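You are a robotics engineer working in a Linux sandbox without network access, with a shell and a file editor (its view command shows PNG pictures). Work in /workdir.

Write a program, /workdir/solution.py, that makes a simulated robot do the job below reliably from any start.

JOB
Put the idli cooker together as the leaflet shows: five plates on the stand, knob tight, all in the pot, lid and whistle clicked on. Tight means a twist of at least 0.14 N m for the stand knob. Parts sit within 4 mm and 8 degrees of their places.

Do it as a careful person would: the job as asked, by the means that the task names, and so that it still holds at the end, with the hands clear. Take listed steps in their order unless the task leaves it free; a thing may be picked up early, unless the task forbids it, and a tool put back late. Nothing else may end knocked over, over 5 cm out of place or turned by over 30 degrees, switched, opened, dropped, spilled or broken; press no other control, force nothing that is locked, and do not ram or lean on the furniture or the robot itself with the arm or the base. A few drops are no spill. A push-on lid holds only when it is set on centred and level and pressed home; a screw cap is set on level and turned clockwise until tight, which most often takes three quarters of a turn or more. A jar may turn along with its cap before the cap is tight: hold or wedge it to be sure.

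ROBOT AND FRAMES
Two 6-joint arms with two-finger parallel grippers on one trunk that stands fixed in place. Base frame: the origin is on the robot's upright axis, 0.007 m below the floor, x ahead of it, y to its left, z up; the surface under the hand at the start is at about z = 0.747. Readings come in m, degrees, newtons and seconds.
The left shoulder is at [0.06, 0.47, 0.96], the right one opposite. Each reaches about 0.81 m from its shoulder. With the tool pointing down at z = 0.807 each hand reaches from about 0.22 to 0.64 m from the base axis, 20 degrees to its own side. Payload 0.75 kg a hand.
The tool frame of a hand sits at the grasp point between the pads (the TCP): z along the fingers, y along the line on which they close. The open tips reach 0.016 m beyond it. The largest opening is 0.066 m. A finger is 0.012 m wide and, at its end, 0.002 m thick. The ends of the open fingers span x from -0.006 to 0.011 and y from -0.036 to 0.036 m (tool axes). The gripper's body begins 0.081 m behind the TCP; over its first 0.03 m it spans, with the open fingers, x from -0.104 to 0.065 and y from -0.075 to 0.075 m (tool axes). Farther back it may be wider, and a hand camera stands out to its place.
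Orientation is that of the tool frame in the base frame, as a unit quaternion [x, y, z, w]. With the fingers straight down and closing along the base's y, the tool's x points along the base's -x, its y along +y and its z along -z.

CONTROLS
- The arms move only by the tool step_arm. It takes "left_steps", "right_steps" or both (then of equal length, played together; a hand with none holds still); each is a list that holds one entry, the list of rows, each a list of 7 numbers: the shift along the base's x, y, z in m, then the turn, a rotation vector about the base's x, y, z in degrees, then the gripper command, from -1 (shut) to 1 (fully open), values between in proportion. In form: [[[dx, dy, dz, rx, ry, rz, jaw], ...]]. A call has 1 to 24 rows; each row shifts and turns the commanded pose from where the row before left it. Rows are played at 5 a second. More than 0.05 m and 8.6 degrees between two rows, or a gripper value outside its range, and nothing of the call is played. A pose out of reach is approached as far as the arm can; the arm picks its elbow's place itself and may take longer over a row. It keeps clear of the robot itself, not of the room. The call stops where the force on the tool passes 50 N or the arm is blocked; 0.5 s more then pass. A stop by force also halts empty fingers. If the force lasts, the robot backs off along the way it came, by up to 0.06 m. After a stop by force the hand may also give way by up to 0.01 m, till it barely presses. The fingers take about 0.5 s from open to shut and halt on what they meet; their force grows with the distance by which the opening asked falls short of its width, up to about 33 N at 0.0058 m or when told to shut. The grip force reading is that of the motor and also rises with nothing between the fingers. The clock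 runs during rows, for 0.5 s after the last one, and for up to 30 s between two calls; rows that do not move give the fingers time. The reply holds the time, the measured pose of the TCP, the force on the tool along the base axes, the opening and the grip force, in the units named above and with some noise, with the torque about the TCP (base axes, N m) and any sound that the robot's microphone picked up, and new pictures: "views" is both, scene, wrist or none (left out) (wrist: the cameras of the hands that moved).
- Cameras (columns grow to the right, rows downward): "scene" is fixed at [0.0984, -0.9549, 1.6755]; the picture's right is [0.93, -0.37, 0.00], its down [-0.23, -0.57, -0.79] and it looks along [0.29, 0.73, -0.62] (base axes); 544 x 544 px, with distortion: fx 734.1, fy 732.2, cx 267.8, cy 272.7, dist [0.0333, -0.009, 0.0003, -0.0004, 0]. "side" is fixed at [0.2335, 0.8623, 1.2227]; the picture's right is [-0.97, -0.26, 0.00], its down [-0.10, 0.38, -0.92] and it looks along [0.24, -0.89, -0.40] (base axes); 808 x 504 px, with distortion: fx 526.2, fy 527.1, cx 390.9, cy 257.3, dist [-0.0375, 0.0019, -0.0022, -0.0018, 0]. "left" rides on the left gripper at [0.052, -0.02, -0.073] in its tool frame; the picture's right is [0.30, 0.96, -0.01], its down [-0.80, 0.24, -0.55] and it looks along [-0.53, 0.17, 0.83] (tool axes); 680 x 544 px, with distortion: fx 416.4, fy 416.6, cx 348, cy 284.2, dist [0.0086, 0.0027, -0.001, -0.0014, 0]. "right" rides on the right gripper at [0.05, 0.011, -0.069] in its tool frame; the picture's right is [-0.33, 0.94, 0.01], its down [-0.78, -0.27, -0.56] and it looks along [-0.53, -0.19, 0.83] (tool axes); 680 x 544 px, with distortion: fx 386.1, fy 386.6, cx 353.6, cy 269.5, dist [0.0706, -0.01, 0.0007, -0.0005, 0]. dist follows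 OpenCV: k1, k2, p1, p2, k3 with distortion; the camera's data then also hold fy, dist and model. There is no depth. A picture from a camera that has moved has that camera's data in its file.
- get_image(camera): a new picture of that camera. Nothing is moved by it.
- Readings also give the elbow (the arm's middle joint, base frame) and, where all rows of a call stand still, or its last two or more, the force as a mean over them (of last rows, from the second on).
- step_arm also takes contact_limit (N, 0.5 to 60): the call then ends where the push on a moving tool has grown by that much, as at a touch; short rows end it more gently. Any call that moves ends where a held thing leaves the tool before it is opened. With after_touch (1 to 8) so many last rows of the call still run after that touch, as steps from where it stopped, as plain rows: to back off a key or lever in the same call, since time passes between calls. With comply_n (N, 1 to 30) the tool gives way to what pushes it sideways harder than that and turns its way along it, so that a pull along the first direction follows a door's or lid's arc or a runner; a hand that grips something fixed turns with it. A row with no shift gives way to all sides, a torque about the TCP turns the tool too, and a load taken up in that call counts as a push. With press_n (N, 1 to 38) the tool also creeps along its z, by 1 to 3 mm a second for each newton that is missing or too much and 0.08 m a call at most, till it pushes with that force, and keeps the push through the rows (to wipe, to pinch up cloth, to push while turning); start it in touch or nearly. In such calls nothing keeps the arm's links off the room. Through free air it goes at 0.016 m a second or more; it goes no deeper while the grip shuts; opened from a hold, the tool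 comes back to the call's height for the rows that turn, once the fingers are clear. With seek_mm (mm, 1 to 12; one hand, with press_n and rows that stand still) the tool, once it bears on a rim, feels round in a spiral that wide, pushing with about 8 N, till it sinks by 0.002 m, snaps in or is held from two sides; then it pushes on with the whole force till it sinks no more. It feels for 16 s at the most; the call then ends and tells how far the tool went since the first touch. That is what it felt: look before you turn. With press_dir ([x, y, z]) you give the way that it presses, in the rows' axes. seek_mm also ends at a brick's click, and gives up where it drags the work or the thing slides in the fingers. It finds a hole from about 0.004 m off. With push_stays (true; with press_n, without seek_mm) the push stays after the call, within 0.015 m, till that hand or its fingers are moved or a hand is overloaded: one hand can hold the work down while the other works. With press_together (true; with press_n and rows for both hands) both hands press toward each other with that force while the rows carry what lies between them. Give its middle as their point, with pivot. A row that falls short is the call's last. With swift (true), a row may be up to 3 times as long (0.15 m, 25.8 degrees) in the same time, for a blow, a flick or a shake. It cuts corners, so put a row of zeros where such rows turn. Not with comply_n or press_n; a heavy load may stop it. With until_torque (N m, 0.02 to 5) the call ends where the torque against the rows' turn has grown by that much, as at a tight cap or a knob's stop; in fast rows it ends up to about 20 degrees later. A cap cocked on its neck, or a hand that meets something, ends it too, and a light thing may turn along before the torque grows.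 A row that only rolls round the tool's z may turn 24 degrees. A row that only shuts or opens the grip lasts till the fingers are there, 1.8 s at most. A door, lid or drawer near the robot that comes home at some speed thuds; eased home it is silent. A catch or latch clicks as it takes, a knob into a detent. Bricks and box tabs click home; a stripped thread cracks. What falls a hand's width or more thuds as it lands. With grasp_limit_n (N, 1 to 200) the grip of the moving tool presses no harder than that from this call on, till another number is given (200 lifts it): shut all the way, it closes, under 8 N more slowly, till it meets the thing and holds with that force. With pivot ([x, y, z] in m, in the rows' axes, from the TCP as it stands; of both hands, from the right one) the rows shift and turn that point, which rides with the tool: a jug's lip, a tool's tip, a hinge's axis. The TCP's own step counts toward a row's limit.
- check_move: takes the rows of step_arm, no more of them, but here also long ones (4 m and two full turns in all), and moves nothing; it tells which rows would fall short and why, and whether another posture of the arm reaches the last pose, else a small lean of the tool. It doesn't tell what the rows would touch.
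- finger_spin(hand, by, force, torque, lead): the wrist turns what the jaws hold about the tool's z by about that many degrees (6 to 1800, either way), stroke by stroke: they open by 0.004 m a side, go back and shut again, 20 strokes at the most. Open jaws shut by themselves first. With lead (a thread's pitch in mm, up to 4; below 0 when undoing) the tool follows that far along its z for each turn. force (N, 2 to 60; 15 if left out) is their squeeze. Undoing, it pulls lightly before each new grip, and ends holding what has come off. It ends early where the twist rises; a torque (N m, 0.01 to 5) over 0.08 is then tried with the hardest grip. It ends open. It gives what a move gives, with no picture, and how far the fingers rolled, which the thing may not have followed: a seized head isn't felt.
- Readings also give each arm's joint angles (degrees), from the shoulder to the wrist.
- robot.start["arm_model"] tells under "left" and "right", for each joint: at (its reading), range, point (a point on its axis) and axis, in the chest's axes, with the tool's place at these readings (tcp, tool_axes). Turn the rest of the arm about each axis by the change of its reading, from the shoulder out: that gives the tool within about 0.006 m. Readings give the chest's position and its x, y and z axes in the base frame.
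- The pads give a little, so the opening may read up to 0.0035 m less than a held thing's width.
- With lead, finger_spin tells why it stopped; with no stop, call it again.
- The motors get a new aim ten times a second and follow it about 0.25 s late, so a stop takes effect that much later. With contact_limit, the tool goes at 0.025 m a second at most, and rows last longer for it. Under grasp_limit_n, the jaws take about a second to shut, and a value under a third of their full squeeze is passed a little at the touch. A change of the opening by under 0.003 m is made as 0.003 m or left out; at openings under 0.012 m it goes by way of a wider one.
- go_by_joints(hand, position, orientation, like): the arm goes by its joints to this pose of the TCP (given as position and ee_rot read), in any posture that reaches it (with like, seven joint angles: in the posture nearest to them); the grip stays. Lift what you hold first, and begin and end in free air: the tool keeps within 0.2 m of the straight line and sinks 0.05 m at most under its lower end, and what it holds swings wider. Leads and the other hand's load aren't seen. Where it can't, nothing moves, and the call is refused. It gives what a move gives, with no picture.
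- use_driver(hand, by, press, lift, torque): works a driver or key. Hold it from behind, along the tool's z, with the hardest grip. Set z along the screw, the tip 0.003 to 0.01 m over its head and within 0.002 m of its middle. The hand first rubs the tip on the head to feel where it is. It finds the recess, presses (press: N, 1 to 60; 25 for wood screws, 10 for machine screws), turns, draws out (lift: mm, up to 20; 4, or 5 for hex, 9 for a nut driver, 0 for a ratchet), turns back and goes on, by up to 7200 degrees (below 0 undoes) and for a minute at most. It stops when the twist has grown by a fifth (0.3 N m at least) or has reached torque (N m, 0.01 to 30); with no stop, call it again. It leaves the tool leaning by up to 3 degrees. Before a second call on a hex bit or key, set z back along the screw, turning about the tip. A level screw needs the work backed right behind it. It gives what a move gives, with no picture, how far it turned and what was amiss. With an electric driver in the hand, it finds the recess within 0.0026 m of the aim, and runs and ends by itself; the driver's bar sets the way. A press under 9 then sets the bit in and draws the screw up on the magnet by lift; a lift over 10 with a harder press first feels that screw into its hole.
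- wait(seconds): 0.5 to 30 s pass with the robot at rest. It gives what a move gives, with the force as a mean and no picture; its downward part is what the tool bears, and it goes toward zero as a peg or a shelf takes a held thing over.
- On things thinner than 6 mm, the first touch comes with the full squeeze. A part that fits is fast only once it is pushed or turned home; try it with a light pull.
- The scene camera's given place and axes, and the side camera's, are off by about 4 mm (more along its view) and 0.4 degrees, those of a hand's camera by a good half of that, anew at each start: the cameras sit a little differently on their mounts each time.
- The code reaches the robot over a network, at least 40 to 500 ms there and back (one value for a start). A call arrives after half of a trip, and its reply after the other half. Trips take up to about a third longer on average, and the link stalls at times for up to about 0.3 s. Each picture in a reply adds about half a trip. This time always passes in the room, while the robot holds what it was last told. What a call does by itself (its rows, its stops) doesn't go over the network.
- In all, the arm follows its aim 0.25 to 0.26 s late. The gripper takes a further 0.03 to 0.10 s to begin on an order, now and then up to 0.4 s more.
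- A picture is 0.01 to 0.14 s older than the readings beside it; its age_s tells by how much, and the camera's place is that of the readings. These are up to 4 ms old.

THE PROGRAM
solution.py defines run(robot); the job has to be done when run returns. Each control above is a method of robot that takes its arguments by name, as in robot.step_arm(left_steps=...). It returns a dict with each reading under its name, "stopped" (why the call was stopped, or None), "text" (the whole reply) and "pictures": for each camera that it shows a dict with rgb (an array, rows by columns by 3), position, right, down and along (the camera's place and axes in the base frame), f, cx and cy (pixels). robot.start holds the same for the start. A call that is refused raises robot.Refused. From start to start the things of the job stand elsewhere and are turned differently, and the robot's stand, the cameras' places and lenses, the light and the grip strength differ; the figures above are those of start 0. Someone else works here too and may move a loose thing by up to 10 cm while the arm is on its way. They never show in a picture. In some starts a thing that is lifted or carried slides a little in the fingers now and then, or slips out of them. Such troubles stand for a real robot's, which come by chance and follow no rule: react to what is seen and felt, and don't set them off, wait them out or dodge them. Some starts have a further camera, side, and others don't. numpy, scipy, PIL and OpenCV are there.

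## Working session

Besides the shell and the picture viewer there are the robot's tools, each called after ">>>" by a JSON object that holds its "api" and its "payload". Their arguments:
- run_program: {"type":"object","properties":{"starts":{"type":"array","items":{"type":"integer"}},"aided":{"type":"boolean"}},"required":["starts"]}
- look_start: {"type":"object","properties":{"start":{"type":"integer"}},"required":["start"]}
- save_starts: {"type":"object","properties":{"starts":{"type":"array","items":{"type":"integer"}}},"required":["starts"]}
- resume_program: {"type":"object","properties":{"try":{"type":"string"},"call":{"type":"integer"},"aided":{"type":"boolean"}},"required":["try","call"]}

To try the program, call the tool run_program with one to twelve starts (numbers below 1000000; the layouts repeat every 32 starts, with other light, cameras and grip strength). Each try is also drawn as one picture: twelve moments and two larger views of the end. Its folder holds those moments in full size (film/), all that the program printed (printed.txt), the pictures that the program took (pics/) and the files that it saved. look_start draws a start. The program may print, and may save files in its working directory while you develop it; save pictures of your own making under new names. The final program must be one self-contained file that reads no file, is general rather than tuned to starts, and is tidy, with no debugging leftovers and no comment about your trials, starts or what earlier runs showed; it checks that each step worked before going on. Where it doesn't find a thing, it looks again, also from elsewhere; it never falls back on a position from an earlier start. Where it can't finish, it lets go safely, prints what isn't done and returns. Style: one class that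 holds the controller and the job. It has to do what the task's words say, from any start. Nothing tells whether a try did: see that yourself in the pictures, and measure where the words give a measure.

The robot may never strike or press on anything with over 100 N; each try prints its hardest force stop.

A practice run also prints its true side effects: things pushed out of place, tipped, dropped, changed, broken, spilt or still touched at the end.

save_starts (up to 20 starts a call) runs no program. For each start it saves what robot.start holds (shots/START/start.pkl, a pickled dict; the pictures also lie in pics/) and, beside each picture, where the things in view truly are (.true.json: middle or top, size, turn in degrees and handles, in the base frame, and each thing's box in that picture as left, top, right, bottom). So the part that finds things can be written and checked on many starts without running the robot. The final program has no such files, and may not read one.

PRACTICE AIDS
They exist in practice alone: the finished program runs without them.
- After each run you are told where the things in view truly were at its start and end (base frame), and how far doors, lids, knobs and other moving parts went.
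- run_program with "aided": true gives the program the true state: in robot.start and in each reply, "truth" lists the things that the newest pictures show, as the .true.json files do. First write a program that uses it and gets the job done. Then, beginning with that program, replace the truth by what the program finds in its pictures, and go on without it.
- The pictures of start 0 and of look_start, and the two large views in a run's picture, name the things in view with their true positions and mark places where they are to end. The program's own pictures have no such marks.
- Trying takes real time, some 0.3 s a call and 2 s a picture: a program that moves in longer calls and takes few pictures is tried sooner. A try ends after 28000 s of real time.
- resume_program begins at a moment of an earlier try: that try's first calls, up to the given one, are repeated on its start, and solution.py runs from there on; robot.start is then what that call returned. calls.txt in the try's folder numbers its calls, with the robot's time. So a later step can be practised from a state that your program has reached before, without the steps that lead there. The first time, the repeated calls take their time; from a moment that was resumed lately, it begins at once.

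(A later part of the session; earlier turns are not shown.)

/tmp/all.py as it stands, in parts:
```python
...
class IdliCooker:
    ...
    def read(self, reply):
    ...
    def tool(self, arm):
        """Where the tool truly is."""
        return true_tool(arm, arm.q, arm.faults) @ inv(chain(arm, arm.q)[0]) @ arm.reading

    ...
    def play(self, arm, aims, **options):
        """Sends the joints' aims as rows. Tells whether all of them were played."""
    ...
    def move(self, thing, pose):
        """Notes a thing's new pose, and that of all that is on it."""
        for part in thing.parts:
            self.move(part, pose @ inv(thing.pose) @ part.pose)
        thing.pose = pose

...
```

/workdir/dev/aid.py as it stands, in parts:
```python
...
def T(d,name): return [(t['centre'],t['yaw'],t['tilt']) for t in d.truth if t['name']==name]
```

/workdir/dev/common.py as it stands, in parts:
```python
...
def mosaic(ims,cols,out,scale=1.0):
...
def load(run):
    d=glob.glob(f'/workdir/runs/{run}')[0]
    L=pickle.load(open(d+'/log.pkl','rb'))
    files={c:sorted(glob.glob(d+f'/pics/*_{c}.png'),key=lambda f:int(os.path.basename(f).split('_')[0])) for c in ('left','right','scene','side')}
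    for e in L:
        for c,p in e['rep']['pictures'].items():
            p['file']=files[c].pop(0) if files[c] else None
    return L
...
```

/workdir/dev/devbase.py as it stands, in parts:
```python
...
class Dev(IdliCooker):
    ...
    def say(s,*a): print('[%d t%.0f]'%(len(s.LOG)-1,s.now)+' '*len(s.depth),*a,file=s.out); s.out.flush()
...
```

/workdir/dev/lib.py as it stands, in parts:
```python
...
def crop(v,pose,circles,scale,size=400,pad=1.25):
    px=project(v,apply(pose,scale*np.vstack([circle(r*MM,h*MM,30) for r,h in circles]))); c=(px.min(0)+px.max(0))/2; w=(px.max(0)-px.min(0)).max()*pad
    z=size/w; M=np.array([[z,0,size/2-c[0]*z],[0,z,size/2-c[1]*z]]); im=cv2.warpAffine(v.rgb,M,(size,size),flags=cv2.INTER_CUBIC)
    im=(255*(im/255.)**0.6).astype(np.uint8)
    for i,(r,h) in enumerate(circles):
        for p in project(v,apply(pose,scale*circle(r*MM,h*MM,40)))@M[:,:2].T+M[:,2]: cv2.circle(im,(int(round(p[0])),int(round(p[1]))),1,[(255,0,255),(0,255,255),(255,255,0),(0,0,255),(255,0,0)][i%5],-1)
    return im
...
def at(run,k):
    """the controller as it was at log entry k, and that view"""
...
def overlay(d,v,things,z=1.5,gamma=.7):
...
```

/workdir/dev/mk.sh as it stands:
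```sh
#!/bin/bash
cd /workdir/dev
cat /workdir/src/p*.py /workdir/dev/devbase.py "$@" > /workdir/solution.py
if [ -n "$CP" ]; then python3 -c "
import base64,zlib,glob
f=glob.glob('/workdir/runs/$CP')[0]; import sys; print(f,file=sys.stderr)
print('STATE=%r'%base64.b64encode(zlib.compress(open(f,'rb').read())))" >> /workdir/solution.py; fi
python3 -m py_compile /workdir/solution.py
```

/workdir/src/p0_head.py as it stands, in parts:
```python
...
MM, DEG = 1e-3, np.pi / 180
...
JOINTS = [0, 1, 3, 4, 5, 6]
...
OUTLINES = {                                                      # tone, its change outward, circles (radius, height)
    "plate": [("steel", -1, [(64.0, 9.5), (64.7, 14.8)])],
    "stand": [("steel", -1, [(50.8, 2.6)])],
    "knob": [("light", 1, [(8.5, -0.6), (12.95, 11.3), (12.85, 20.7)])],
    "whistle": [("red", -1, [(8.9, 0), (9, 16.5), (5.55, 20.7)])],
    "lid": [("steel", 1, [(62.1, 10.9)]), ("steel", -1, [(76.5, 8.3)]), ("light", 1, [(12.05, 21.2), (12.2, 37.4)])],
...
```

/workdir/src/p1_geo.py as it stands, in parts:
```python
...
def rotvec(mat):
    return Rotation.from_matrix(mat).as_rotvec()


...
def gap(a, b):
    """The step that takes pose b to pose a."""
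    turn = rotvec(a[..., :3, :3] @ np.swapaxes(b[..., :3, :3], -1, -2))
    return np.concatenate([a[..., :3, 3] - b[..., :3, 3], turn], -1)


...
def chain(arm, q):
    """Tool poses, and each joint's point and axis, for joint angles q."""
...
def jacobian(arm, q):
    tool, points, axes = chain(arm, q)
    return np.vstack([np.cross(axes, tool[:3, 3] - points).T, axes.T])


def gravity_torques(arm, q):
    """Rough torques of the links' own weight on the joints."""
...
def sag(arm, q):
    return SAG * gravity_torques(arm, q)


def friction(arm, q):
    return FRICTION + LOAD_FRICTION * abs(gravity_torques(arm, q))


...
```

```bash
cd /workdir/runs/019_start28 && cut -c1-150 out.txt | sed -n '14,125p'
```

```text
[14 t529]  line_up stand 0.133 3.1
[16 t538]   travel left <412.5 170.4 936.8 y118 t0.0> -> None 
[16 t538]   aim stand None
[17 t539]    check_grip left -> view17  grip <0.1 -0.2 21.9 y-60 t0.0> w24.7
[17 t539]    sight view17 stand None -> True  <412.4 170.4 758.2 y46 t0.0>
[20 t543]   settle left <412.3 170.5 923.9 y118 t0.0> 0.0012 -> None  at <412.7 170.8 923.6 y118 t0.1> F0.4 T0.06 w24.7
[20 t543]   aim stand None
[21 t544]    check_grip left -> view21  grip <-0.5 0.9 25.6 y-60 t0.0> w24.7
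[21 t544]    sight view21 stand None -> True  <412.4 170.5 758.2 y46 t0.0>
[27 t550]   settle left <412.9 169.6 920.7 y118 t0.0> 0.0005 -> None  at <412.5 169.7 920.2 y118 t0.1> F5.6 T-0.04 w24.7
[33 t555]  lower left <412.9 169.6 900.2 y118 t0.0> -> True  at <413.9 169.9 909.8 y118 t0.6> F20.3 T-0.02 w24.7
[33 t555]  press left 8 -> None  at <413.9 169.9 909.8 y118 t0.6> F20.3 T-0.02 w24.7
[34 t561]  roll left -2.758 0.2356 -> True  at <414.3 170.2 907.8 y166 t1.9> F11.4 T0.10 w24.7
[35 t562]  ease left -> None  at <414.8 170.4 907.6 y166 t2.7> F13.3 T-0.05 w24.7
[36 t564] tighten_knob 
[37 t568]  roll left 2.758 0.384 -> True  at <410.5 174.0 899.9 y122 t1.7> F-2.4 T-0.06 w45.6
[38 t569]  sight view38 stand -> True  <412.5 169.6 758.2 y37 t0.0>
[41 t572]  settle left <412.5 169.6 900.5 y118 t0.0> -> None  at <412.6 169.1 899.9 y117 t0.2> F-1.7 T0.09 w45.6
[45 t577]  press left 10 -> None  at <415.7 166.7 900.0 y117 t1.1> F17.5 T-0.01 w24.2
[46 t585]  roll left -2.758 0.2356 -> True  at <415.9 166.7 899.2 y165 t1.8> F6.9 T0.03 w23.8
[48 t588]  ease left -> None  at <416.0 167.0 898.1 y165 t1.8> F0.0 T-0.03 w23.8
[50 t593]  roll left 2.758 0.384 -> True  at <414.6 166.1 896.7 y121 t1.7> F-2.3 T-0.02 w45.6
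[51 t594]  sight view51 stand -> True  <415.8 165.1 758.2 y33 t0.0>
[54 t597]  settle left <415.8 165.1 900.5 y117 t0.0> -> None  at <416.1 164.5 900.9 y117 t0.1> F4.5 T-0.01 w45.6
[57 t601]  press left 10 -> None  at <415.8 165.1 900.1 y117 t0.1> F16.1 T-0.02 w24.7
[58 t609]  roll left -2.758 0.2356 -> True  at <416.5 166.6 899.8 y166 t1.4> F6.2 T0.07 w24.5
[60 t612]  ease left -> None  at <416.6 167.9 899.1 y165 t2.0> F6.1 T-0.04 w24.2
[62 t618]  roll left 2.758 0.384 -> True  at <412.9 169.3 895.0 y122 t1.0> F-2.0 T-0.06 w46.3
[63 t619]  sight view63 stand -> True  <414.5 165.2 758.2 y28 t0.0>
[65 t621]  settle left <414.5 165.2 900.4 y117 t0.0> -> None  at <414.3 165.6 899.8 y118 t0.2> F-2.4 T0.04 w46.3
[70 t627]  press left 10 -> None  at <417.5 162.5 898.8 y117 t1.2> F16.8 T-0.03 w24.2
[71 t635]  roll left -2.758 0.2356 -> True  at <417.1 162.4 896.3 y166 t2.2> F10.7 T0.10 w23.5
[73 t638]  ease left -> None  at <417.7 162.5 896.7 y165 t2.4> F-0.4 T-0.05 w23.5
[75 t644]  roll left 2.758 0.384 -> True  at <416.2 161.1 895.2 y121 t2.1> F-2.0 T-0.05 w45.6
[76 t644]  sight view76 stand -> True  <417.6 162.8 758.2 y27 t0.0>
[80 t649]  settle left <417.6 162.8 901.2 y117 t0.0> -> None  at <417.1 162.7 902.1 y117 t0.1> F-2.7 T0.01 w45.6
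[89 t658]  press left 10 -> None  at <422.3 158.2 901.8 y117 t2.6> F15.2 T0.00 w24.7
[90 t665]  roll left -2.758 0.2356 -> True  at <423.6 156.9 898.9 y166 t3.4> F9.6 T0.04 w24.7
[92 t668]  ease left -> None  at <423.7 158.4 899.0 y165 t3.6> F0.1 T-0.07 w24.7
[94 t674]  roll left 2.758 0.384 -> True  at <423.0 159.3 909.3 y122 t4.1> F-3.4 T-0.05 w45.6
[95 t675]  sight view95 stand -> True  <423.7 158.5 758.2 y18 t0.0>
[98 t678]  settle left <423.7 158.5 901.5 y117 t0.0> -> None  at <424.0 158.3 901.4 y117 t0.4> F-2.7 T0.01 w45.6
[102 t683]  press left 10 -> None  at <426.6 155.7 901.1 y117 t0.8> F17.6 T0.00 w25.0
[103 t690]  roll left -2.758 0.2356 -> True  at <425.2 155.1 899.2 y165 t1.7> F4.3 T0.12 w25.0
[105 t694]  ease left -> None  at <425.5 155.5 899.1 y165 t1.9> F5.1 T0.01 w25.0
[107 t699]  roll left 2.758 0.384 -> True  at <423.0 154.3 896.9 y121 t1.4> F-2.7 T-0.04 w45.8
[108 t700]  sight view108 stand -> False  <423.7 158.5 758.2 y18 t0.0>
[108 t700] RAISE tighten_knob  : the stand isn't where it was
[108 t700] search stand
[110 t710]  travel left <398.3 203.9 1036.1 y-91 t0.0> -> None 
[112 t713]  sight view112 stand -> True  <424.7 155.0 757.5 y9 t0.0>
[112 t713] tighten_knob 
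[112 t713]  bring stand
[114 t723]  travel left <424.7 155.1 952.5 y117 t0.0> -> None 
[115 t724]  roll left 2.758 0.384 -> True  at <421.2 157.4 952.0 y119 t2.6> F2.7 T-0.03 w66.0
[116 t725]  sight view116 stand -> True  <424.8 154.7 757.5 y9 t0.0>
[120 t731]  settle left <424.8 154.8 901.6 y117 t0.0> -> None  at <424.9 155.1 900.9 y117 t0.2> F-1.4 T-0.02 w66.0
[124 t735]  press left 10 -> None  at <426.9 153.1 900.7 y117 t1.1> F16.0 T-0.02 w24.7
[125 t743]  roll left -2.758 0.2356 -> True  at <427.5 153.7 898.9 y165 t1.6> F9.0 T0.04 w24.7
[127 t746]  ease left -> None  at <428.0 154.7 899.0 y164 t2.1> F0.3 T-0.02 w24.7
[129 t751]  roll left 2.758 0.384 -> True  at <426.6 154.1 898.3 y121 t1.6> F-2.5 T-0.06 w45.8
[130 t752]  sight view130 stand -> True  <426.9 153.5 757.5 y5 t0.0>
[133 t755]  settle left <426.9 153.6 901.6 y117 t0.0> -> None  at <426.4 153.6 902.4 y117 t0.3> F-3.0 T0.02 w45.8
[138 t761]  press left 10 -> None  at <430.5 150.8 902.3 y117 t1.2> F20.0 T-0.02 w24.7
[139 t769]      STOP stopped in row 18 (left hand): the torque grew by the amount asked; the commanded pose is now the measured one
[139 t769]  roll left -2.758 0.2356 -> False  at <429.7 148.2 900.4 y-88 t4.7> F2.2 T-0.07 w24.7
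[144 t775]  ease left -> None  at <429.9 145.2 900.4 y-87 t6.9> F8.3 T-0.15 w24.7
[146 t780]  roll left 2.758 0.384 -> True  at <425.5 144.6 901.9 y123 t5.1> F-1.6 T0.00 w45.6
[147 t781]  sight view147 stand -> False  <426.9 153.5 757.5 y5 t0.0>
[147 t781] RAISE tighten_knob  : the stand isn't where it was
[147 t781] search stand
[149 t791]  travel left <401.3 198.8 1036.2 y-91 t0.0> -> None 
[151 t794]  sight view151 stand -> True  <430.9 144.4 757.5 y-11 t0.0>
[151 t794] tighten_knob 
[151 t794]  bring stand
[153 t804]  travel left <430.9 144.5 952.0 y117 t0.0> -> None 
[154 t805]  roll left 2.758 0.384 -> True  at <428.6 147.9 948.9 y121 t2.3> F2.6 T-0.04 w65.8
[155 t806]  sight view155 stand -> True  <431.6 144.4 757.5 y-11 t0.0>
[159 t812]  RAISE settle left <431.6 144.5 900.0 y117 t0.0> : something is in the hand's way
[159 t812] tighten_knob 
[159 t812]  bring stand
[160 t814]  travel left <431.6 144.5 950.0 y117 t0.0> -> None 
[161 t815]  roll left 2.758 0.384 -> True  at <432.8 144.2 946.3 y121 t0.5> F-2.8 T-0.03 w65.8
[162 t816]  sight view162 stand -> True  <431.7 144.0 757.5 y-11 t0.0>
[167 t822]  settle left <431.7 144.0 900.3 y117 t0.0> -> None  at <432.1 143.7 899.9 y117 t0.0> F-1.5 T0.10 w65.8
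[177 t833]  press left 10 -> None  at <438.5 137.6 900.7 y117 t3.0> F15.8 T-0.06 w25.0
[178 t834]      STOP stopped in row 3 (left hand): the torque grew by the amount asked; the commanded pose is now the measured one
[178 t834]  roll left -2.758 0.2356 -> False  at <440.5 136.3 900.8 y111 t3.8> F1.7 T-0.10 w25.0
[183 t840]  ease left -> None  at <439.0 137.5 901.0 y112 t5.8> F-0.1 T0.04 w25.0
[185 t843]  roll left 2.758 0.384 -> True  at <440.9 137.8 901.1 y121 t6.2> F-2.2 T0.00 w45.8
[186 t844]  sight view186 stand -> False  <431.7 144.0 757.5 y-11 t0.0>
[186 t844] RAISE tighten_knob  : the stand isn't where it was
[186 t844] search stand
[188 t854]  travel left <406.9 189.2 1036.3 y-91 t0.0> -> None 
[190 t857]  sight view190 stand -> True  <440.7 137.9 757.5 y-17 t0.0>
[190 t857] tighten_knob 
[190 t857]  bring stand
[192 t867]  travel left <440.7 138.0 952.1 y117 t0.0> -> None 
[193 t868]  roll left 2.758 0.384 -> True  at <438.7 139.6 951.4 y122 t1.9> F3.8 T-0.03 w66.0
[194 t869]  sight view194 stand -> True  <441.5 137.3 757.5 y-17 t0.0>
[203 t880]  settle left <441.5 137.4 900.4 y117 t0.0> -> None  at <441.3 136.5 902.0 y117 t0.1> F-7.0 T0.03 w66.0
[215 t892]  press left 10 -> None  at <452.1 128.2 902.0 y117 t4.2> F15.1 T-0.07 w25.0
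[216 t893]      STOP stopped in row 3 (left hand): the torque grew by the amount asked; the commanded pose is now the measured one
[216 t893]  roll left -2.758 0.2356 -> False  at <454.8 124.3 901.8 y109 t5.0> F4.6 T-0.09 w25.0
[221 t900]  ease left -> None  at <454.7 124.7 901.7 y110 t5.2> F0.7 T0.04 w25.0
[223 t903]  roll left 2.758 0.384 -> True  at <455.1 124.8 905.4 y122 t5.5> F-0.4 T-0.01 w45.8
[224 t904]  sight view224 stand -> False  <441.5 137.3 757.5 y-17 t0.0>
[224 t904] RAISE tighten_knob  : the stand isn't where it was
[224 t904] search stand
[226 t914]  travel left <416.9 182.8 1036.4 y-91 t0.0> -> None 
[228 t917]  sight view228 stand -> True  <455.0 125.2 757.5 y-25 t0.0>
[228 t917] tighten_knob 
```

```bash
cd /workdir/dev && cat > h2.py <<'EOF'
from lib import *
L=load('019*')+load('018*'); d,v=at('018',316); arm=d.left
X=[];Y=[];G=[]
for e in L:
    r=e['rep']
    if 'aim' not in e or 'left_position' not in r: continue
for e,n in zip(L[:-1],L[1:]):
    r=e['rep']
    if 'aim' not in n or 'left_position' not in r or r.get('stopped'): continue
    q=np.radians(r['left_joint angles'])[JOINTS]; aim=n['aim']['left'][0]
    tau=-jacobian(arm,q).T@np.r_[r['left_ft_force'],r['left_torque']]
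    X.append(aim-q); Y.append(tau); G.append(gravity_torques(arm,q))
X,Y,G=map(np.array,(X,Y,G))
for rng in (slice(0,138),slice(356,700)):
  for j in range(6):
    x,y,g=X[rng,j],Y[rng,j],G[rng,j]
    A=np.c_[x,np.ones(len(x)),g]; c=np.linalg.lstsq(A,y,rcond=None)[0]
    B=np.c_[y,np.ones(len(x)),g]; b=np.linalg.lstsq(B,x,rcond=None)[0]
    print(j,'K %.1f (%.1f) off %.2f grav %.2f'%(c[0],1/b[0],c[1],c[2]),'res %.3f of %.3f'%((y-A@c).std(),y.std()),'x sd %.2f deg'%(x.std()/DEG))
for k in range(203,216): print(k,X[k]/DEG,Y[k],L[k]['rep']['left_ft_force'])
EOF
python3 h2.py; grep -n -A16 "def press" ../src_old/*.py | head -30
cat > h1.py <<'EOF'
from lib import *
ims=[]
for k in (17,21):
    d,v=at('019',k); d.move(d.knob,d.tool(d.left)@d.left.grip); ims.append(crop(v,d.knob.pose,OUTLINES['knob'][0][2],d.scale,408,1.6))
d,v=at('019',108); ims.append(overlay(d,v,[('plate',d.stack[-1].pose)],.75))
d,v=at('019',147); ims.append(overlay(d,v,[('plate',d.stack[-1].pose)],.75))
mosaic(ims,2,'m0.png')
EOF
python3 h1.py
```

```text
0 K 23.6 (283.2) off -0.21 grav 0.00 res 0.395 of 0.413 x sd 0.29 deg
1 K 48.9 (493.0) off -7.23 grav 1.39 res 2.724 of 2.874 x sd 1.07 deg
2 K 202.1 (715.6) off 47.96 grav -17.27 res 3.609 of 4.269 x sd 1.22 deg
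3 K 3.3 (175.5) off -0.07 grav -1.02 res 0.192 of 0.194 x sd 0.59 deg
4 K 0.7 (12163.6) off -0.37 grav 16.08 res 2.116 of 2.138 x sd 1.35 deg
5 K 1.3 (42.2) off -0.01 grav 224.65 res 0.050 of 0.051 x sd 0.47 deg
0 K 12.2 (107.8) off -0.06 grav 0.00 res 0.346 of 0.367 x sd 0.58 deg
1 K 79.1 (211.0) off -1.31 grav 0.32 res 1.801 of 2.294 x sd 1.02 deg
2 K 138.4 (491.3) off 0.55 grav -0.27 res 2.791 of 3.322 x sd 0.73 deg
3 K -0.9 (-105.1) off -0.03 grav -0.11 res 0.150 of 0.150 x sd 0.87 deg
4 K -20.9 (-1126.3) off -0.34 grav 3.12 res 1.689 of 1.713 x sd 0.70 deg
5 K -0.3 (-44.8) off 0.00 grav -75.07 res 0.044 of 0.045 x sd 1.04 deg
203 [-0.11 -1.61  0.55 -0.06 -0.66 -1.01] [-0.28  0.45  2.82 -0.18  1.74  0.03] [-1.9, 1.2, -7.0]
204 [-0.11 -1.42  0.91 -0.06 -0.81 -1.01] [0.17 1.75 5.41 0.01 3.18 0.07] [0.8, -1.2, -1.9]
205 [-0.11 -0.93  0.77 -0.16 -0.66 -1.  ] [ 0.    3.21  6.37 -0.16  3.21  0.08] [8.4, -7.9, 0.7]
206 [-0.11 -0.4   0.72 -0.16 -0.84 -0.99] [-0.16  2.72  4.69 -0.22  2.07  0.14] [14.9, -12.2, 2.6]
207 [-0.11  0.07  0.59 -0.16 -0.69 -0.99] [ 0.33  2.76  2.94 -0.1   0.66  0.07] [15.1, -12.8, 5.6]
208 [-0.11  0.44  0.47 -0.17 -0.74 -0.98] [-0.1   2.58  1.02 -0.2  -0.73  0.07] [10.6, -9.2, 5.3]
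209 [-0.11  0.87  0.42 -0.17 -0.91 -0.88] [ 0.16  1.93 -1.26 -0.08 -2.35  0.1 ] [5.6, -3.8, 6.1]
210 [-0.11  1.3   0.37 -0.17 -0.89 -0.87] [ 0.33  3.61  0.25 -0.13 -1.92  0.09] [-0.8, 0.6, 6.3]
211 [-0.01  1.73  0.32 -0.17 -0.97 -0.87] [-0.33  4.39 -2.18 -0.48 -4.2   0.08] [-6.2, 6.0, 6.1]
212 [ 0.07  2.06  0.37 -0.17 -1.05 -0.78] [ 0.02  5.83 -1.66 -0.22 -4.48  0.09] [-4.3, 4.8, 9.2]
213 [ 0.05  2.42  0.53 -0.18 -1.07 -0.69] [ 0.53  6.06 -1.23 -0.09 -4.18  0.06] [-14.3, 11.6, 11.9]
214 [ 0.   0.   0.   0.   0.  -0.7] [-0.09  2.46  5.73  0.28  3.49  0.14] [-14.7, 12.9, 15.0]
215 [ 0.   0.   0.   0.   0.  -0.8] [-0.31  2.52  5.37  0.12  3.2   0.1 ] [-13.3, 13.0, 15.1]
```

View /workdir/dev/m0.png

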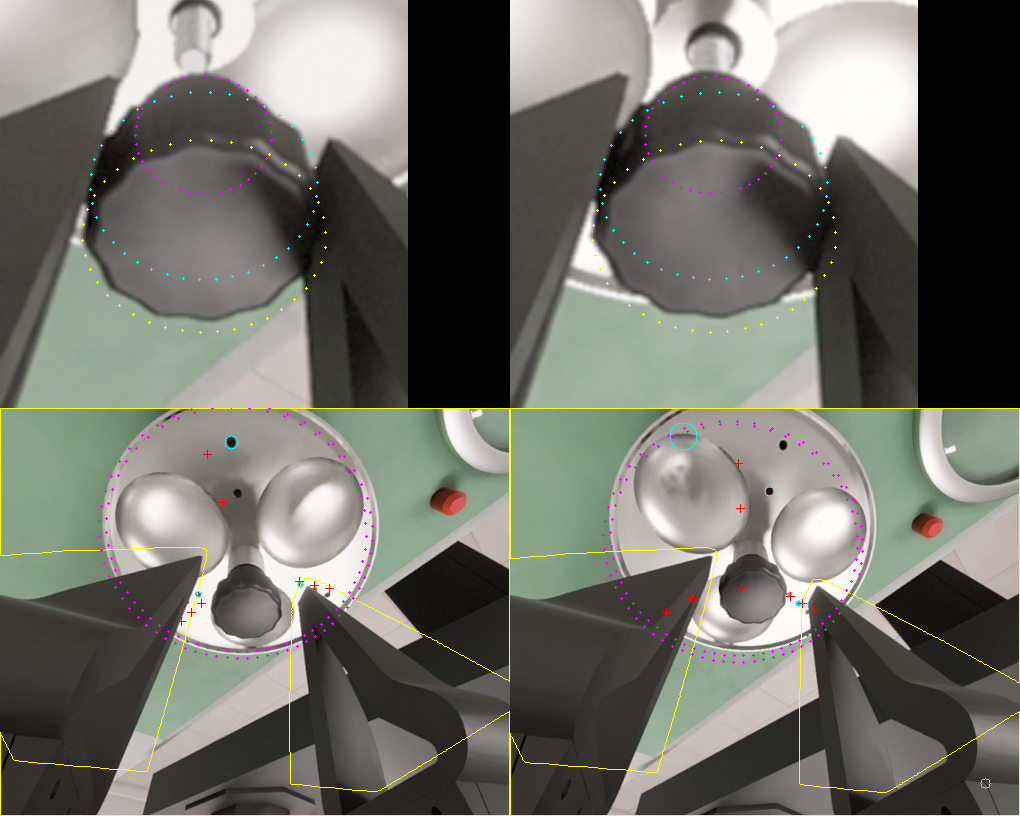

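```bash
cd /workdir/dev && cat > h2.py <<'EOF'
from lib import *
L=load('019*')+load('018*'); d,v=at('018',316); arm=d.left
R=[]
for k in range(1,len(L)-2):
    a,b,c=L[k],L[k+1],L[k+2]
    if not all('aim' in e and 'left_position' in e['rep'] and not e['rep'].get('stopped') for e in (a,b,c)): continue
    if not b['tag'].endswith(('grasp/settle','grasp/lower','line_up/settle','thread_plate/settle')): continue
    q0,q1=(np.radians(e['rep']['left_joint angles'])[JOINTS] for e in (a,b))
    dd=(c['aim']['left'][0]-q1)-(b['aim']['left'][0]-q0)
    w=np.r_[b['rep']['left_ft_force'],b['rep']['left_torque']]-np.r_[a['rep']['left_ft_force'],a['rep']['left_torque']]
    R.append((q1,dd,w))
print(len(R))
def Jw(q):
    t,p,a=chain(arm,q); return np.cross(a,p[4]-p).T
def dls(J,l): return np.linalg.solve(J@J.T+l*l*np.eye(len(J)),J)
C={'full':lambda q:-inv(jacobian(arm,q)).T[:3],'pinvJv':lambda q:-np.linalg.pinv(jacobian(arm,q)[:3]).T,'3tcp':lambda q:-np.c_[inv(jacobian(arm,q)[:3,:3]).T,np.zeros((3,3))],'3wrist':lambda q:-np.c_[inv(Jw(q)[:,:3]).T,np.zeros((3,3))]}
for l in (.03,.05,.1): C['dls%g'%l]=lambda q,l=l:-dls(jacobian(arm,q),l)[:3]
y=np.concatenate([w[:3] for q,dd,w in R])
for n,f in C.items():
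    A=np.vstack([f(q)*dd for q,dd,w in R]); K=np.linalg.lstsq(A,y,rcond=None)[0]; print(n,K,'res %.2f of %.2f'%((y-A@K).std(),y.std()))
y=np.concatenate([w[3:] for q,dd,w in R])
for n,f in {'full':lambda q:-inv(jacobian(arm,q)).T[3:],'wr':lambda q:-np.c_[np.zeros((3,3)),inv(jacobian(arm,q)[3:,3:]).T]}.items():
    A=np.vstack([f(q)*dd for q,dd,w in R]); K=np.linalg.lstsq(A,y,rcond=None)[0]; print(n,K,'res %.3f of %.3f'%((y-A@K).std(),y.std()))
EOF
python3 h2.py; grep -n -A14 "def press\|def bear" aid.py e*.py | cut -c1-220 | head -50
```

```text
201
full [  92.67   93.58  210.29  173.45 -174.45  -16.17] res 4.52 of 8.08
pinvJv [    106.8      130.5      674.7      106.26     313.27 -120552.28] res 4.74 of 8.08
3tcp [ 63.6  89.3 293.8   0.    0.    0. ] res 5.28 of 8.08
3wrist [ 67.56  93.94 182.77   0.     0.     0.  ] res 4.88 of 8.08
dls0.03 [  93.36  100.04  226.14  159.77 -171.03  -16.76] res 4.46 of 8.08
dls0.05 [  94.75  109.55  251.51  138.82 -164.76  -17.8 ] res 4.41 of 8.08
dls0.1 [ 102.54  138.79  346.8    77.54 -138.72  -22.  ] res 4.47 of 8.08
full [26.54  1.46  2.54 -0.1  12.   -1.65] res 0.171 of 0.183
wr [ 0.   -0.    0.    3.97 20.91 -0.68] res 0.172 of 0.183
```

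```bash
cd /workdir/dev && grep -n "def " ../src_old/p4* ../src_old/p5* | cut -d: -f3 | tr -d '\n' | cut -c1-1500; echo; grep -n "wrist\|press" aid.py e[5-9].py e10.py | cut -c1-240 | head -20
```

```text
    def __init__(self, robot)    def call(self, control, **arguments)    def read(self, reply)    def tool(self, arm)    def other(self, arm)    def view_of(self, arm, reply)    def placed(self, view)    def look(self, arm)    def play(self, arm, aims, **options)    def follow(self, arm, path, speed, **options)    def trace(self, arm, poses, speed, **options)    def straight(self, arm, goal, speed=0.08, **options)    def settle(self, arm, goal, within=0.6 * MM, tries=10)    def set_opening(self, arm, opening, **options)    def cylinders(self, things)    def load_points(self, arm)    def room(self, arm, poses, points, ignore=())    def route(self, arm, goal, ignore=())    def travel(self, arm, goal, ignore=())    def park(self, arm)    def viewpoint(self, arm, target, distance, heading=None, tilt=0.0)    def hidden(self, eye, points)    def look_at(self, arm, target, distance, heading=None, tilt=0.0)
grep: ../src_old/p5*: No such file or directory
```

```bash
cd /workdir/dev && grep -n -A12 "def push\|def lean\|def bear\|def hold" aid.py e[5-9].py e10.py | cut -c1-200 | head -45; grep -n "def " aid.py e[5-9].py e10.py | cut -c1-100
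```

```text
aid.py:69:def lean(d,arm,depth):
aid.py-70-    dq=np.linalg.solve(jacobian(arm,arm.q),[0,0,-depth,0,0,0]); dq[5]=0
aid.py-71-    dq[1]+=friction(arm,arm.q)[1]-arm.slack[1]
aid.py-72-    d.play(arm,arm.aim+np.linspace(0,1,4+int(depth/0.004))[1:,None]*dq); return dq
aid.py-73-def T(d,name): return [(t['centre'],t['yaw'],t['tilt']) for t in d.truth if t['name']==name]
aid.py:3:def tpose(t): return upright([*t['centre'][:2],t['centre'][2]-t['size'][2]/2],np.radians(t[
aid.py:4:def setup(d,arms):
aid.py:9:    def note(v):
aid.py:36:def shot(d,names=None,cam='scene'):
aid.py:40:def grasp_pose(d,thing,height,heading,tilt):
aid.py:44:def err(d,arm,goal): return gap(d.tool(arm),goal)*[1e3,1e3,1e3,1/DEG,1/DEG,1/DEG]
aid.py:45:def pick(d,arm,thing,height,heading,tilt,opening,**kw):
aid.py:56:def F(d,a): r=d.LOG[-1]['rep']; return r[a.name+'_ft_force'],r[a.name+'_torque']
aid.py:57:def best_heading(d,arm,thing,height,tilt,opening):
aid.py:63:def retruth(d,t):
aid.py:66:def roll(d,arm,to,step=8,**kw):
aid.py:69:def lean(d,arm,depth):
aid.py:73:def T(d,name): return [(t['centre'],t['yaw'],t['tilt']) for t in d.truth if t['name']==nam
e5.py:1:def main(d):
e6.py:1:def F(d,a): r=d.LOG[-1]['rep']; return r[a.name+'_ft_force'],r[a.name+'_torque']
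e6.py:2:def main(d):
e7.py:1:def main(d):
e8.py:1:def down(d,L,at,zs,lim=4):
e8.py:5:def main(d):
e8.py:10:    def sync():
e9.py:1:def down(d,L,at,zs,lim=4):
e9.py:5:def main(d):
e10.py:1:def st(d,tag):
e10.py:5:def main(d):
```

```bash
cd /workdir/dev && sed -n '1,2p;341,345p' ../runs/019_start28/calls.txt | cut -c1-150; cat > e11.py <<'EOF'
def main(d):
    arm=d.left; d.read(d.robot.start); arm.aim=np.array(AIM[0]); arm.slack=np.array(AIM[1]); arm.jaw=-1.0
    def wr():
        return chain(arm,arm.q)[1][4]
    w0=wr(); t0=d.tool(arm); u=(w0-arm.shoulder)*[1,1,0]; u/=norm(u); U=np.array([u,np.cross([0,0,1],u),[0,0,1]])
    def st(tag):
        r=d.LOG[-1]['rep']; d.say(tag,'d',((arm.aim-arm.q)/DEG).round(1)[:5],'F',U@r['left_ft_force'],'wrist',U@(wr()-w0)*1e3,'tip',U@gap(d.tool(arm),t0)[:3]*1e3)
    st('0'); a0=arm.aim.copy()
    tau=-jacobian(arm,arm.q)[2,:3]; d.say(tau.round(3).tolist(),sag(arm,arm.q)/DEG,friction(arm,arm.q)/DEG,arm.q/DEG)
    for K in ([100,100,200],[100,100,100]):
        base=arm.q-sag(arm,arm.q)*[0,0,0,1,0,0]; base[1:3]-=sag(arm,arm.q)[1:3]; base=a0-arm.slack*0
        for F in (4,8,12,16,20,25,30,20,10,0):
            aim=base.copy(); aim[:3]+=F*tau/K
            d.play(arm,np.linspace(arm.aim,aim,4)[1:]); st('K%d F%d'%(K[2],F))
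EOF
python3 - <<'EOF'
from common import *
L=load('019*'); print(L[42]['tag'],L[43]['tag']); open('e11.py','a').write('AIM=%r\n'%[x.tolist() for x in L[43]['aim']['left']])
EOF
CP=018_start28/cp_step6* ./mk.sh e11.py
```

```text
1 4.7 s step_arm
2 8.0 s step_arm
341 571.2 s step_arm
342 572.1 s step_arm
343 573.9 s step_arm
344 574.9 s step_arm
345 575.8 s step_arm
tighten_knob tighten_knob/press/workdir/runs/018_start28/cp_step6_301.pkl
```

>>> {"api": "resume_program", "payload": {"try": "019_start28", "call": 343}}

```text
start 28: the program ran to its end; ended at 601 s after 20 calls; force stops 4, the hardest at 60 N; side effects: idli knob is still touched; picture: runs/020_start28/film.png
truly, at the start (base frame, m): idli pot middle [0.536, -0.021, 0.833], turned -81.0 degrees; idli stand middle [0.406, 0.177, 0.824], turned 164.0 degrees; idli plate middle [0.326, 0.306, 0.773], turned -34.0 degrees; idli plate middle [0.275, 0.524, 0.77], turned -25.0 degrees; idli plate middle [0.505, 0.304, 0.773], turned 55.0 degrees; idli plate middle [0.492, 0.456, 0.773], turned -104.0 degrees; idli plate middle [0.55, 0.159, 0.773], turned -24.0 degrees; stand knob middle [0.281, 0.103, 0.769], turned -156.0 degrees; idli pot lid middle [0.364, -0.057, 0.783], turned 79.0 degrees; whistle middle [0.314, 0.032, 0.769], turned -119.0 degrees; green board middle [0.436, 0.196, 0.752], turned -84.0 degrees; yellow sweet box right front ear middle [0.558, -0.255, 0.748], turned to -0.0 degrees (shut 90.0, open 0.0); mango sweet middle [0.711, -0.02, 0.792], turned 98.0 degrees; mango sweet middle [0.712, -0.084, 0.792], turned -85.0 degrees; yellow sweet box inner wall middle [0.667, -0.195, 0.748], turned to 0.0 degrees (shut 90.0, open 0.0)
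truly, at the end (base frame, m): idli pot middle [0.536, -0.021, 0.833], turned -81.0 degrees; idli stand middle [0.402, 0.175, 0.826], turned 154.0 degrees; idli plate middle [0.402, 0.175, 0.845], turned 23.0 degrees; idli plate middle [0.402, 0.175, 0.865], turned 82.0 degrees; idli plate middle [0.402, 0.174, 0.825], turned -36.0 degrees; idli plate middle [0.401, 0.175, 0.785], turned -155.0 degrees; idli plate middle [0.402, 0.174, 0.805], turned -96.0 degrees; stand knob middle [0.402, 0.175, 0.896], turned 72.0 degrees; idli pot lid middle [0.364, -0.057, 0.783], turned 79.0 degrees; whistle middle [0.314, 0.032, 0.769], turned -119.0 degrees; green board middle [0.436, 0.196, 0.752], turned -84.0 degrees; mango sweet middle [0.711, -0.02, 0.792], turned 98.0 degrees; idli cooker leaflet middle [0.776, 0.268, 0.879], turned -82.0 degrees; yellow sweet box right back ear middle [0.579, -0.455, 0.748], turned to 0.0 degrees (shut 90.0, open 0.0); yellow sweet box right side middle [0.569, -0.357, 0.748], turned to 0.0 degrees (shut 90.0, open 0.0); mango sweet middle [0.712, -0.084, 0.792], turned -85.0 degrees
truly, parts that move: yellow sweet box right front ear turns from 90 (shut) to 0 (open) degrees: -0 at the start, -0 to -0 on the way, -0 at the end; yellow sweet box inner wall turns from 90 (shut) to 0 (open) degrees: 0 at the start, 0 to 0 on the way, 0 at the end; yellow sweet box right back ear turns from 90 (shut) to 0 (open) degrees: 0 at the start, 0 to 0 on the way, 0 at the end; yellow sweet box right side turns from 90 (shut) to 0 (open) degrees: 0 at the start, 0 to 0 on the way, 0 at the end; yellow sweet box right lid wing turns from 90 (shut) to 0 (open) degrees: 0 at the start, 0 to 0 on the way, 0 at the end
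```

```bash
cd /workdir/runs && cat 020*/out.txt
```

```text
[0 t574] 0 d [ 0.3 -1.1  2.3  0.3 -3.3] F [-12.4   0.1   0.5] wrist [0. 0. 0.] tip [0. 0. 0.]
[0 t574] [0.0, 0.454, 0.274] [ 0.   1.3  0.3  0.  -0.   0. ] [0.2 1.2 0.4 0.1 0.2 0.1] [ 40.4  24.9  85.9  -0.9  71.1 154. ]
[1 t575] K200 F4 d [ 0.3 -0.2  2.9  0.4 -3.5] F [-16.8   1.6   6.3] wrist [ 1.   0.  -0.1] tip [ 0.2  0.  -0. ]
[2 t577] K200 F8 d [ 0.3  0.8  3.2  0.4 -3.5] F [-2.9 -0.2 18.6] wrist [ 1.   0.  -0.1] tip [ 0.2  0.  -0.1]
[3 t578] K200 F12 d [ 0.3  1.8  3.5  0.4 -3.5] F [-15.2   0.2  22.5] wrist [ 1.   0.  -0.1] tip [ 0.4  0.1 -0.1]
[4 t579] K200 F16 d [ 0.3  2.9  3.9  0.5 -3.4] F [-6.8 -0.  32.2] wrist [ 1.  -0.  -0.1] tip [ 0.5  0.1 -0.1]
[5 t581] K200 F20 d [ 0.3  3.9  4.2  0.5 -3.4] F [ 1.7 -0.4 43.6] wrist [ 1.  -0.  -0.1] tip [ 0.9  0.  -0.4]
[6 t582]    STOP stopped in row 3 (left hand): the force on the tool passed its limit at 50 N (the readings are from after the stop); the commanded pose is now the measured one
[6 t582] K200 F25 d [0. 0. 0. 0. 0.] F [6.1 0.3 3. ] wrist [ 0.9 -0.8 -0.6] tip [ 1.  -0.2 -0.7]
[7 t584]    STOP stopped in row 3 (left hand): the force on the tool passed its limit at 56 N (the readings are from after the stop); the commanded pose is now the measured one
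[7 t584] K200 F30 d [0. 0. 0. 0. 0.] F [ 8.1 -1.3  3.7] wrist [ -4.7  -0.  -10.4] tip [  0.    0.3 -10.1]
[8 t585] K200 F20 d [0.3 4.2 1.6 0.5 0.2] F [15.3  1.6 36.6] wrist [ -4.7  -0.  -10.4] tip [ -0.1   0.4 -10. ]
[9 t586] K200 F10 d [0.3 1.6 0.8 0.5 0.2] F [ 1.2  2.  14. ] wrist [ -4.7  -0.  -10.4] tip [ -0.1   0.3 -10.1]
[10 t588] K200 F0 d [ 0.3 -1.  -0.   0.4  0.2] F [8.5 1.4 0.2] wrist [ -4.7  -0.  -10.4] tip [ -0.2   0.  -10.2]
[11 t589] K100 F4 d [0.3 0.2 0.6 0.4 0.2] F [12.6  0.8  4.5] wrist [-5.  -0.  -9.6] tip [ -0.3   0.  -10.1]
[12 t590] K100 F8 d [0.3 1.3 1.1 0.4 0.4] F [19.5  2.  15.1] wrist [-5.6 -0.  -9.7] tip [-0.4  0.1 -9.9]
[13 t592] K100 F12 d [0.2 2.5 1.4 0.5 0.6] F [19.2  2.9 22.9] wrist [-6.7 -0.8 -9.6] tip [ -1.3  -0.4 -10.1]
[14 t593] K100 F16 d [0.2 3.7 1.7 0.5 0.8] F [23.9  2.3 35.3] wrist [ -7.5  -0.8 -10.3] tip [ -1.8  -0.3 -10. ]
[15 t594] K100 F20 d [0.2 4.7 2.3 0.5 0.8] F [22.6  2.  42.1] wrist [ -7.5  -0.8 -10.3] tip [ -2.1  -0.3 -10.1]
[16 t596]    STOP stopped in row 3 (left hand): the force on the tool passed its limit at 50 N (the readings are from after the stop); the commanded pose is now the measured one
[16 t596] K100 F25 d [0. 0. 0. 0. 0.] F [7.5 0.2 3.5] wrist [-7.9 -0.8 -9.9] tip [ -2.1  -0.5 -10.3]
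[17 t597]    STOP stopped in row 3 (left hand): the force on the tool passed its limit at 60 N (the readings are from after the stop); the commanded pose is now the measured one
[17 t597] K100 F30 d [0. 0. 0. 0. 0.] F [6.7 0.  3.2] wrist [ -8.2  -0.8 -10.4] tip [ -2.4  -0.6 -10.3]
[18 t598] K100 F20 d [0.2 4.9 2.1 0.5 0.9] F [23.2  1.8 41.7] wrist [-8.4 -0.8 -9.6] tip [-2.9 -0.4 -9.8]
[19 t600] K100 F10 d [0.2 2.3 0.6 0.4 0.7] F [ 1.2  1.3 15.5] wrist [-8.4 -0.8 -9.6] tip [ -3.4  -0.4 -10.1]
[20 t601] K100 F0 d [ 0.2 -0.4 -0.7  0.1  0.1] F [-13.7   1.3  -1.4] wrist [-7.5 -0.8 -9. ] tip [-3.7 -1.6 -8.8]
[20 t601] cpu 0
```

```bash
cd /workdir/dev && cat > h2.py <<'EOF'
from lib import *
import sys
L=load(sys.argv[1]+'*'); d,v=at('018',316); arm=d.left; n=0
for k in range(1,len(L)-1):
    a,b=L[k],L[k+1]
    if a['tag'].endswith('travel') and not b['tag'].endswith('travel') and 'left_steps' in a['kw']:
        q=np.radians(a['rep']['left_joint angles'])[JOINTS]; aim,sl=b['aim']['left']; n+=1
        e=inv(chain(arm,q-sag(arm,q)+sl)[0])@chain(arm,aim)[0]; p=gap(chain(arm,aim)[0],chain(arm,q-sag(arm,q)+sl)[0])[:3]
        if n%2==0 and k<420: print(k,((aim+sag(arm,q)-sl-q)/DEG).round(1),'tool rot',(rotvec(e[:3,:3])/DEG).round(1),'pos',(p/MM).round(),a['rep']['stopped'] and 'STOP')
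EOF
python3 h2.py 018
```

```text
4 [ 0.1 -0.  -0.  -0.2 -0.1 -0.1] tool rot [-0.2 -0.1  0.2] pos [ 0. -0.  0.] None
8 [-0.2 -0.   0.2 -0.1 -0.2 -0.1] tool rot [-0.1 -0.  -0. ] pos [ 0.  1. -1.] None
43 [-0.3 -0.1  0.5  0.1 -0.3 -0.4] tool rot [-0.  -0.1  0. ] pos [-2.  0. -2.] None
47 [-0.2 -0.1  0.1  0.2 -0.   0.1] tool rot [ 0.2 -0.1 -0.3] pos [-0.  1.  0.] None
51 [ 0.1 -0.2  0.2 -0.2 -0.1  0.4] tool rot [-0.  -0.1 -0.2] pos [-1. -0.  0.] None
55 [-0.  -0.2  0.4  0.6 -0.1 -0.5] tool rot [-0.1  0.3 -0. ] pos [-2. -0.  0.] None
60 [ 0.2 -0.2  0.5 -0.  -0.1  0. ] tool rot [-0.   0.2  0.2] pos [-3.  1. -1.] None
77 [ 0.3  0.1  1.4 -1.  -0.6  0.4] tool rot [0.2 1.4 0.2] pos [-5.  1. -8.] None
82 [ 0.1  1.3  0.7  0.  -0.1  0.4] tool rot [ 0.2  1.9 -0.3] pos [ -7.  -0. -13.] None
128 [0.1 0.9 0.2 0.4 0.3 0.1] tool rot [-0.1  1.4 -0. ] pos [ -4.   0. -10.] None
169 [-0.1  0.9  0.4  0.7 -0.1 -0.1] tool rot [ 0.   1.4 -0.3] pos [-4. -0. -9.] None
212 [ 0.9  1.3  0.7 -1.  -0.5  1.7] tool rot [ 0.3  1.7 -0.2] pos [ -6.   1. -10.] None
260 [-1.1  0.6  1.7  1.5 -2.3 -2.2] tool rot [ 0.1  1.2 -0.1] pos [-5. -1. -8.] None
302 [ 0.9  1.5  0.2 -0.  -0.   0.6] tool rot [0.1 1.7 0.3] pos [ -8.   1. -12.] None
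318 [ 0.1  1.2  1.   0.2 -0.8  0.6] tool rot [ 0.1  1.5 -0.7] pos [ -8.  -0. -11.] None
340 [ 0.2  1.2  1.1  0.2 -0.7  0.2] tool rot [ 0.1  1.6 -0.1] pos [ -9.  -1. -12.] None
356 [ 0.3  1.1  1.3  0.3 -0.9  0.2] tool rot [ 0.1  1.5 -0.2] pos [ -9.  -1. -12.] None
377 [ 0.2  1.3  1.   0.3 -0.6  0.2] tool rot [ 0.1  1.7 -0.1] pos [ -8.  -1. -12.] None
400 [ 0.1  1.   1.2  0.4 -0.9  0. ] tool rot [ 0.2  1.4 -0.2] pos [ -9.  -0. -11.] None
```

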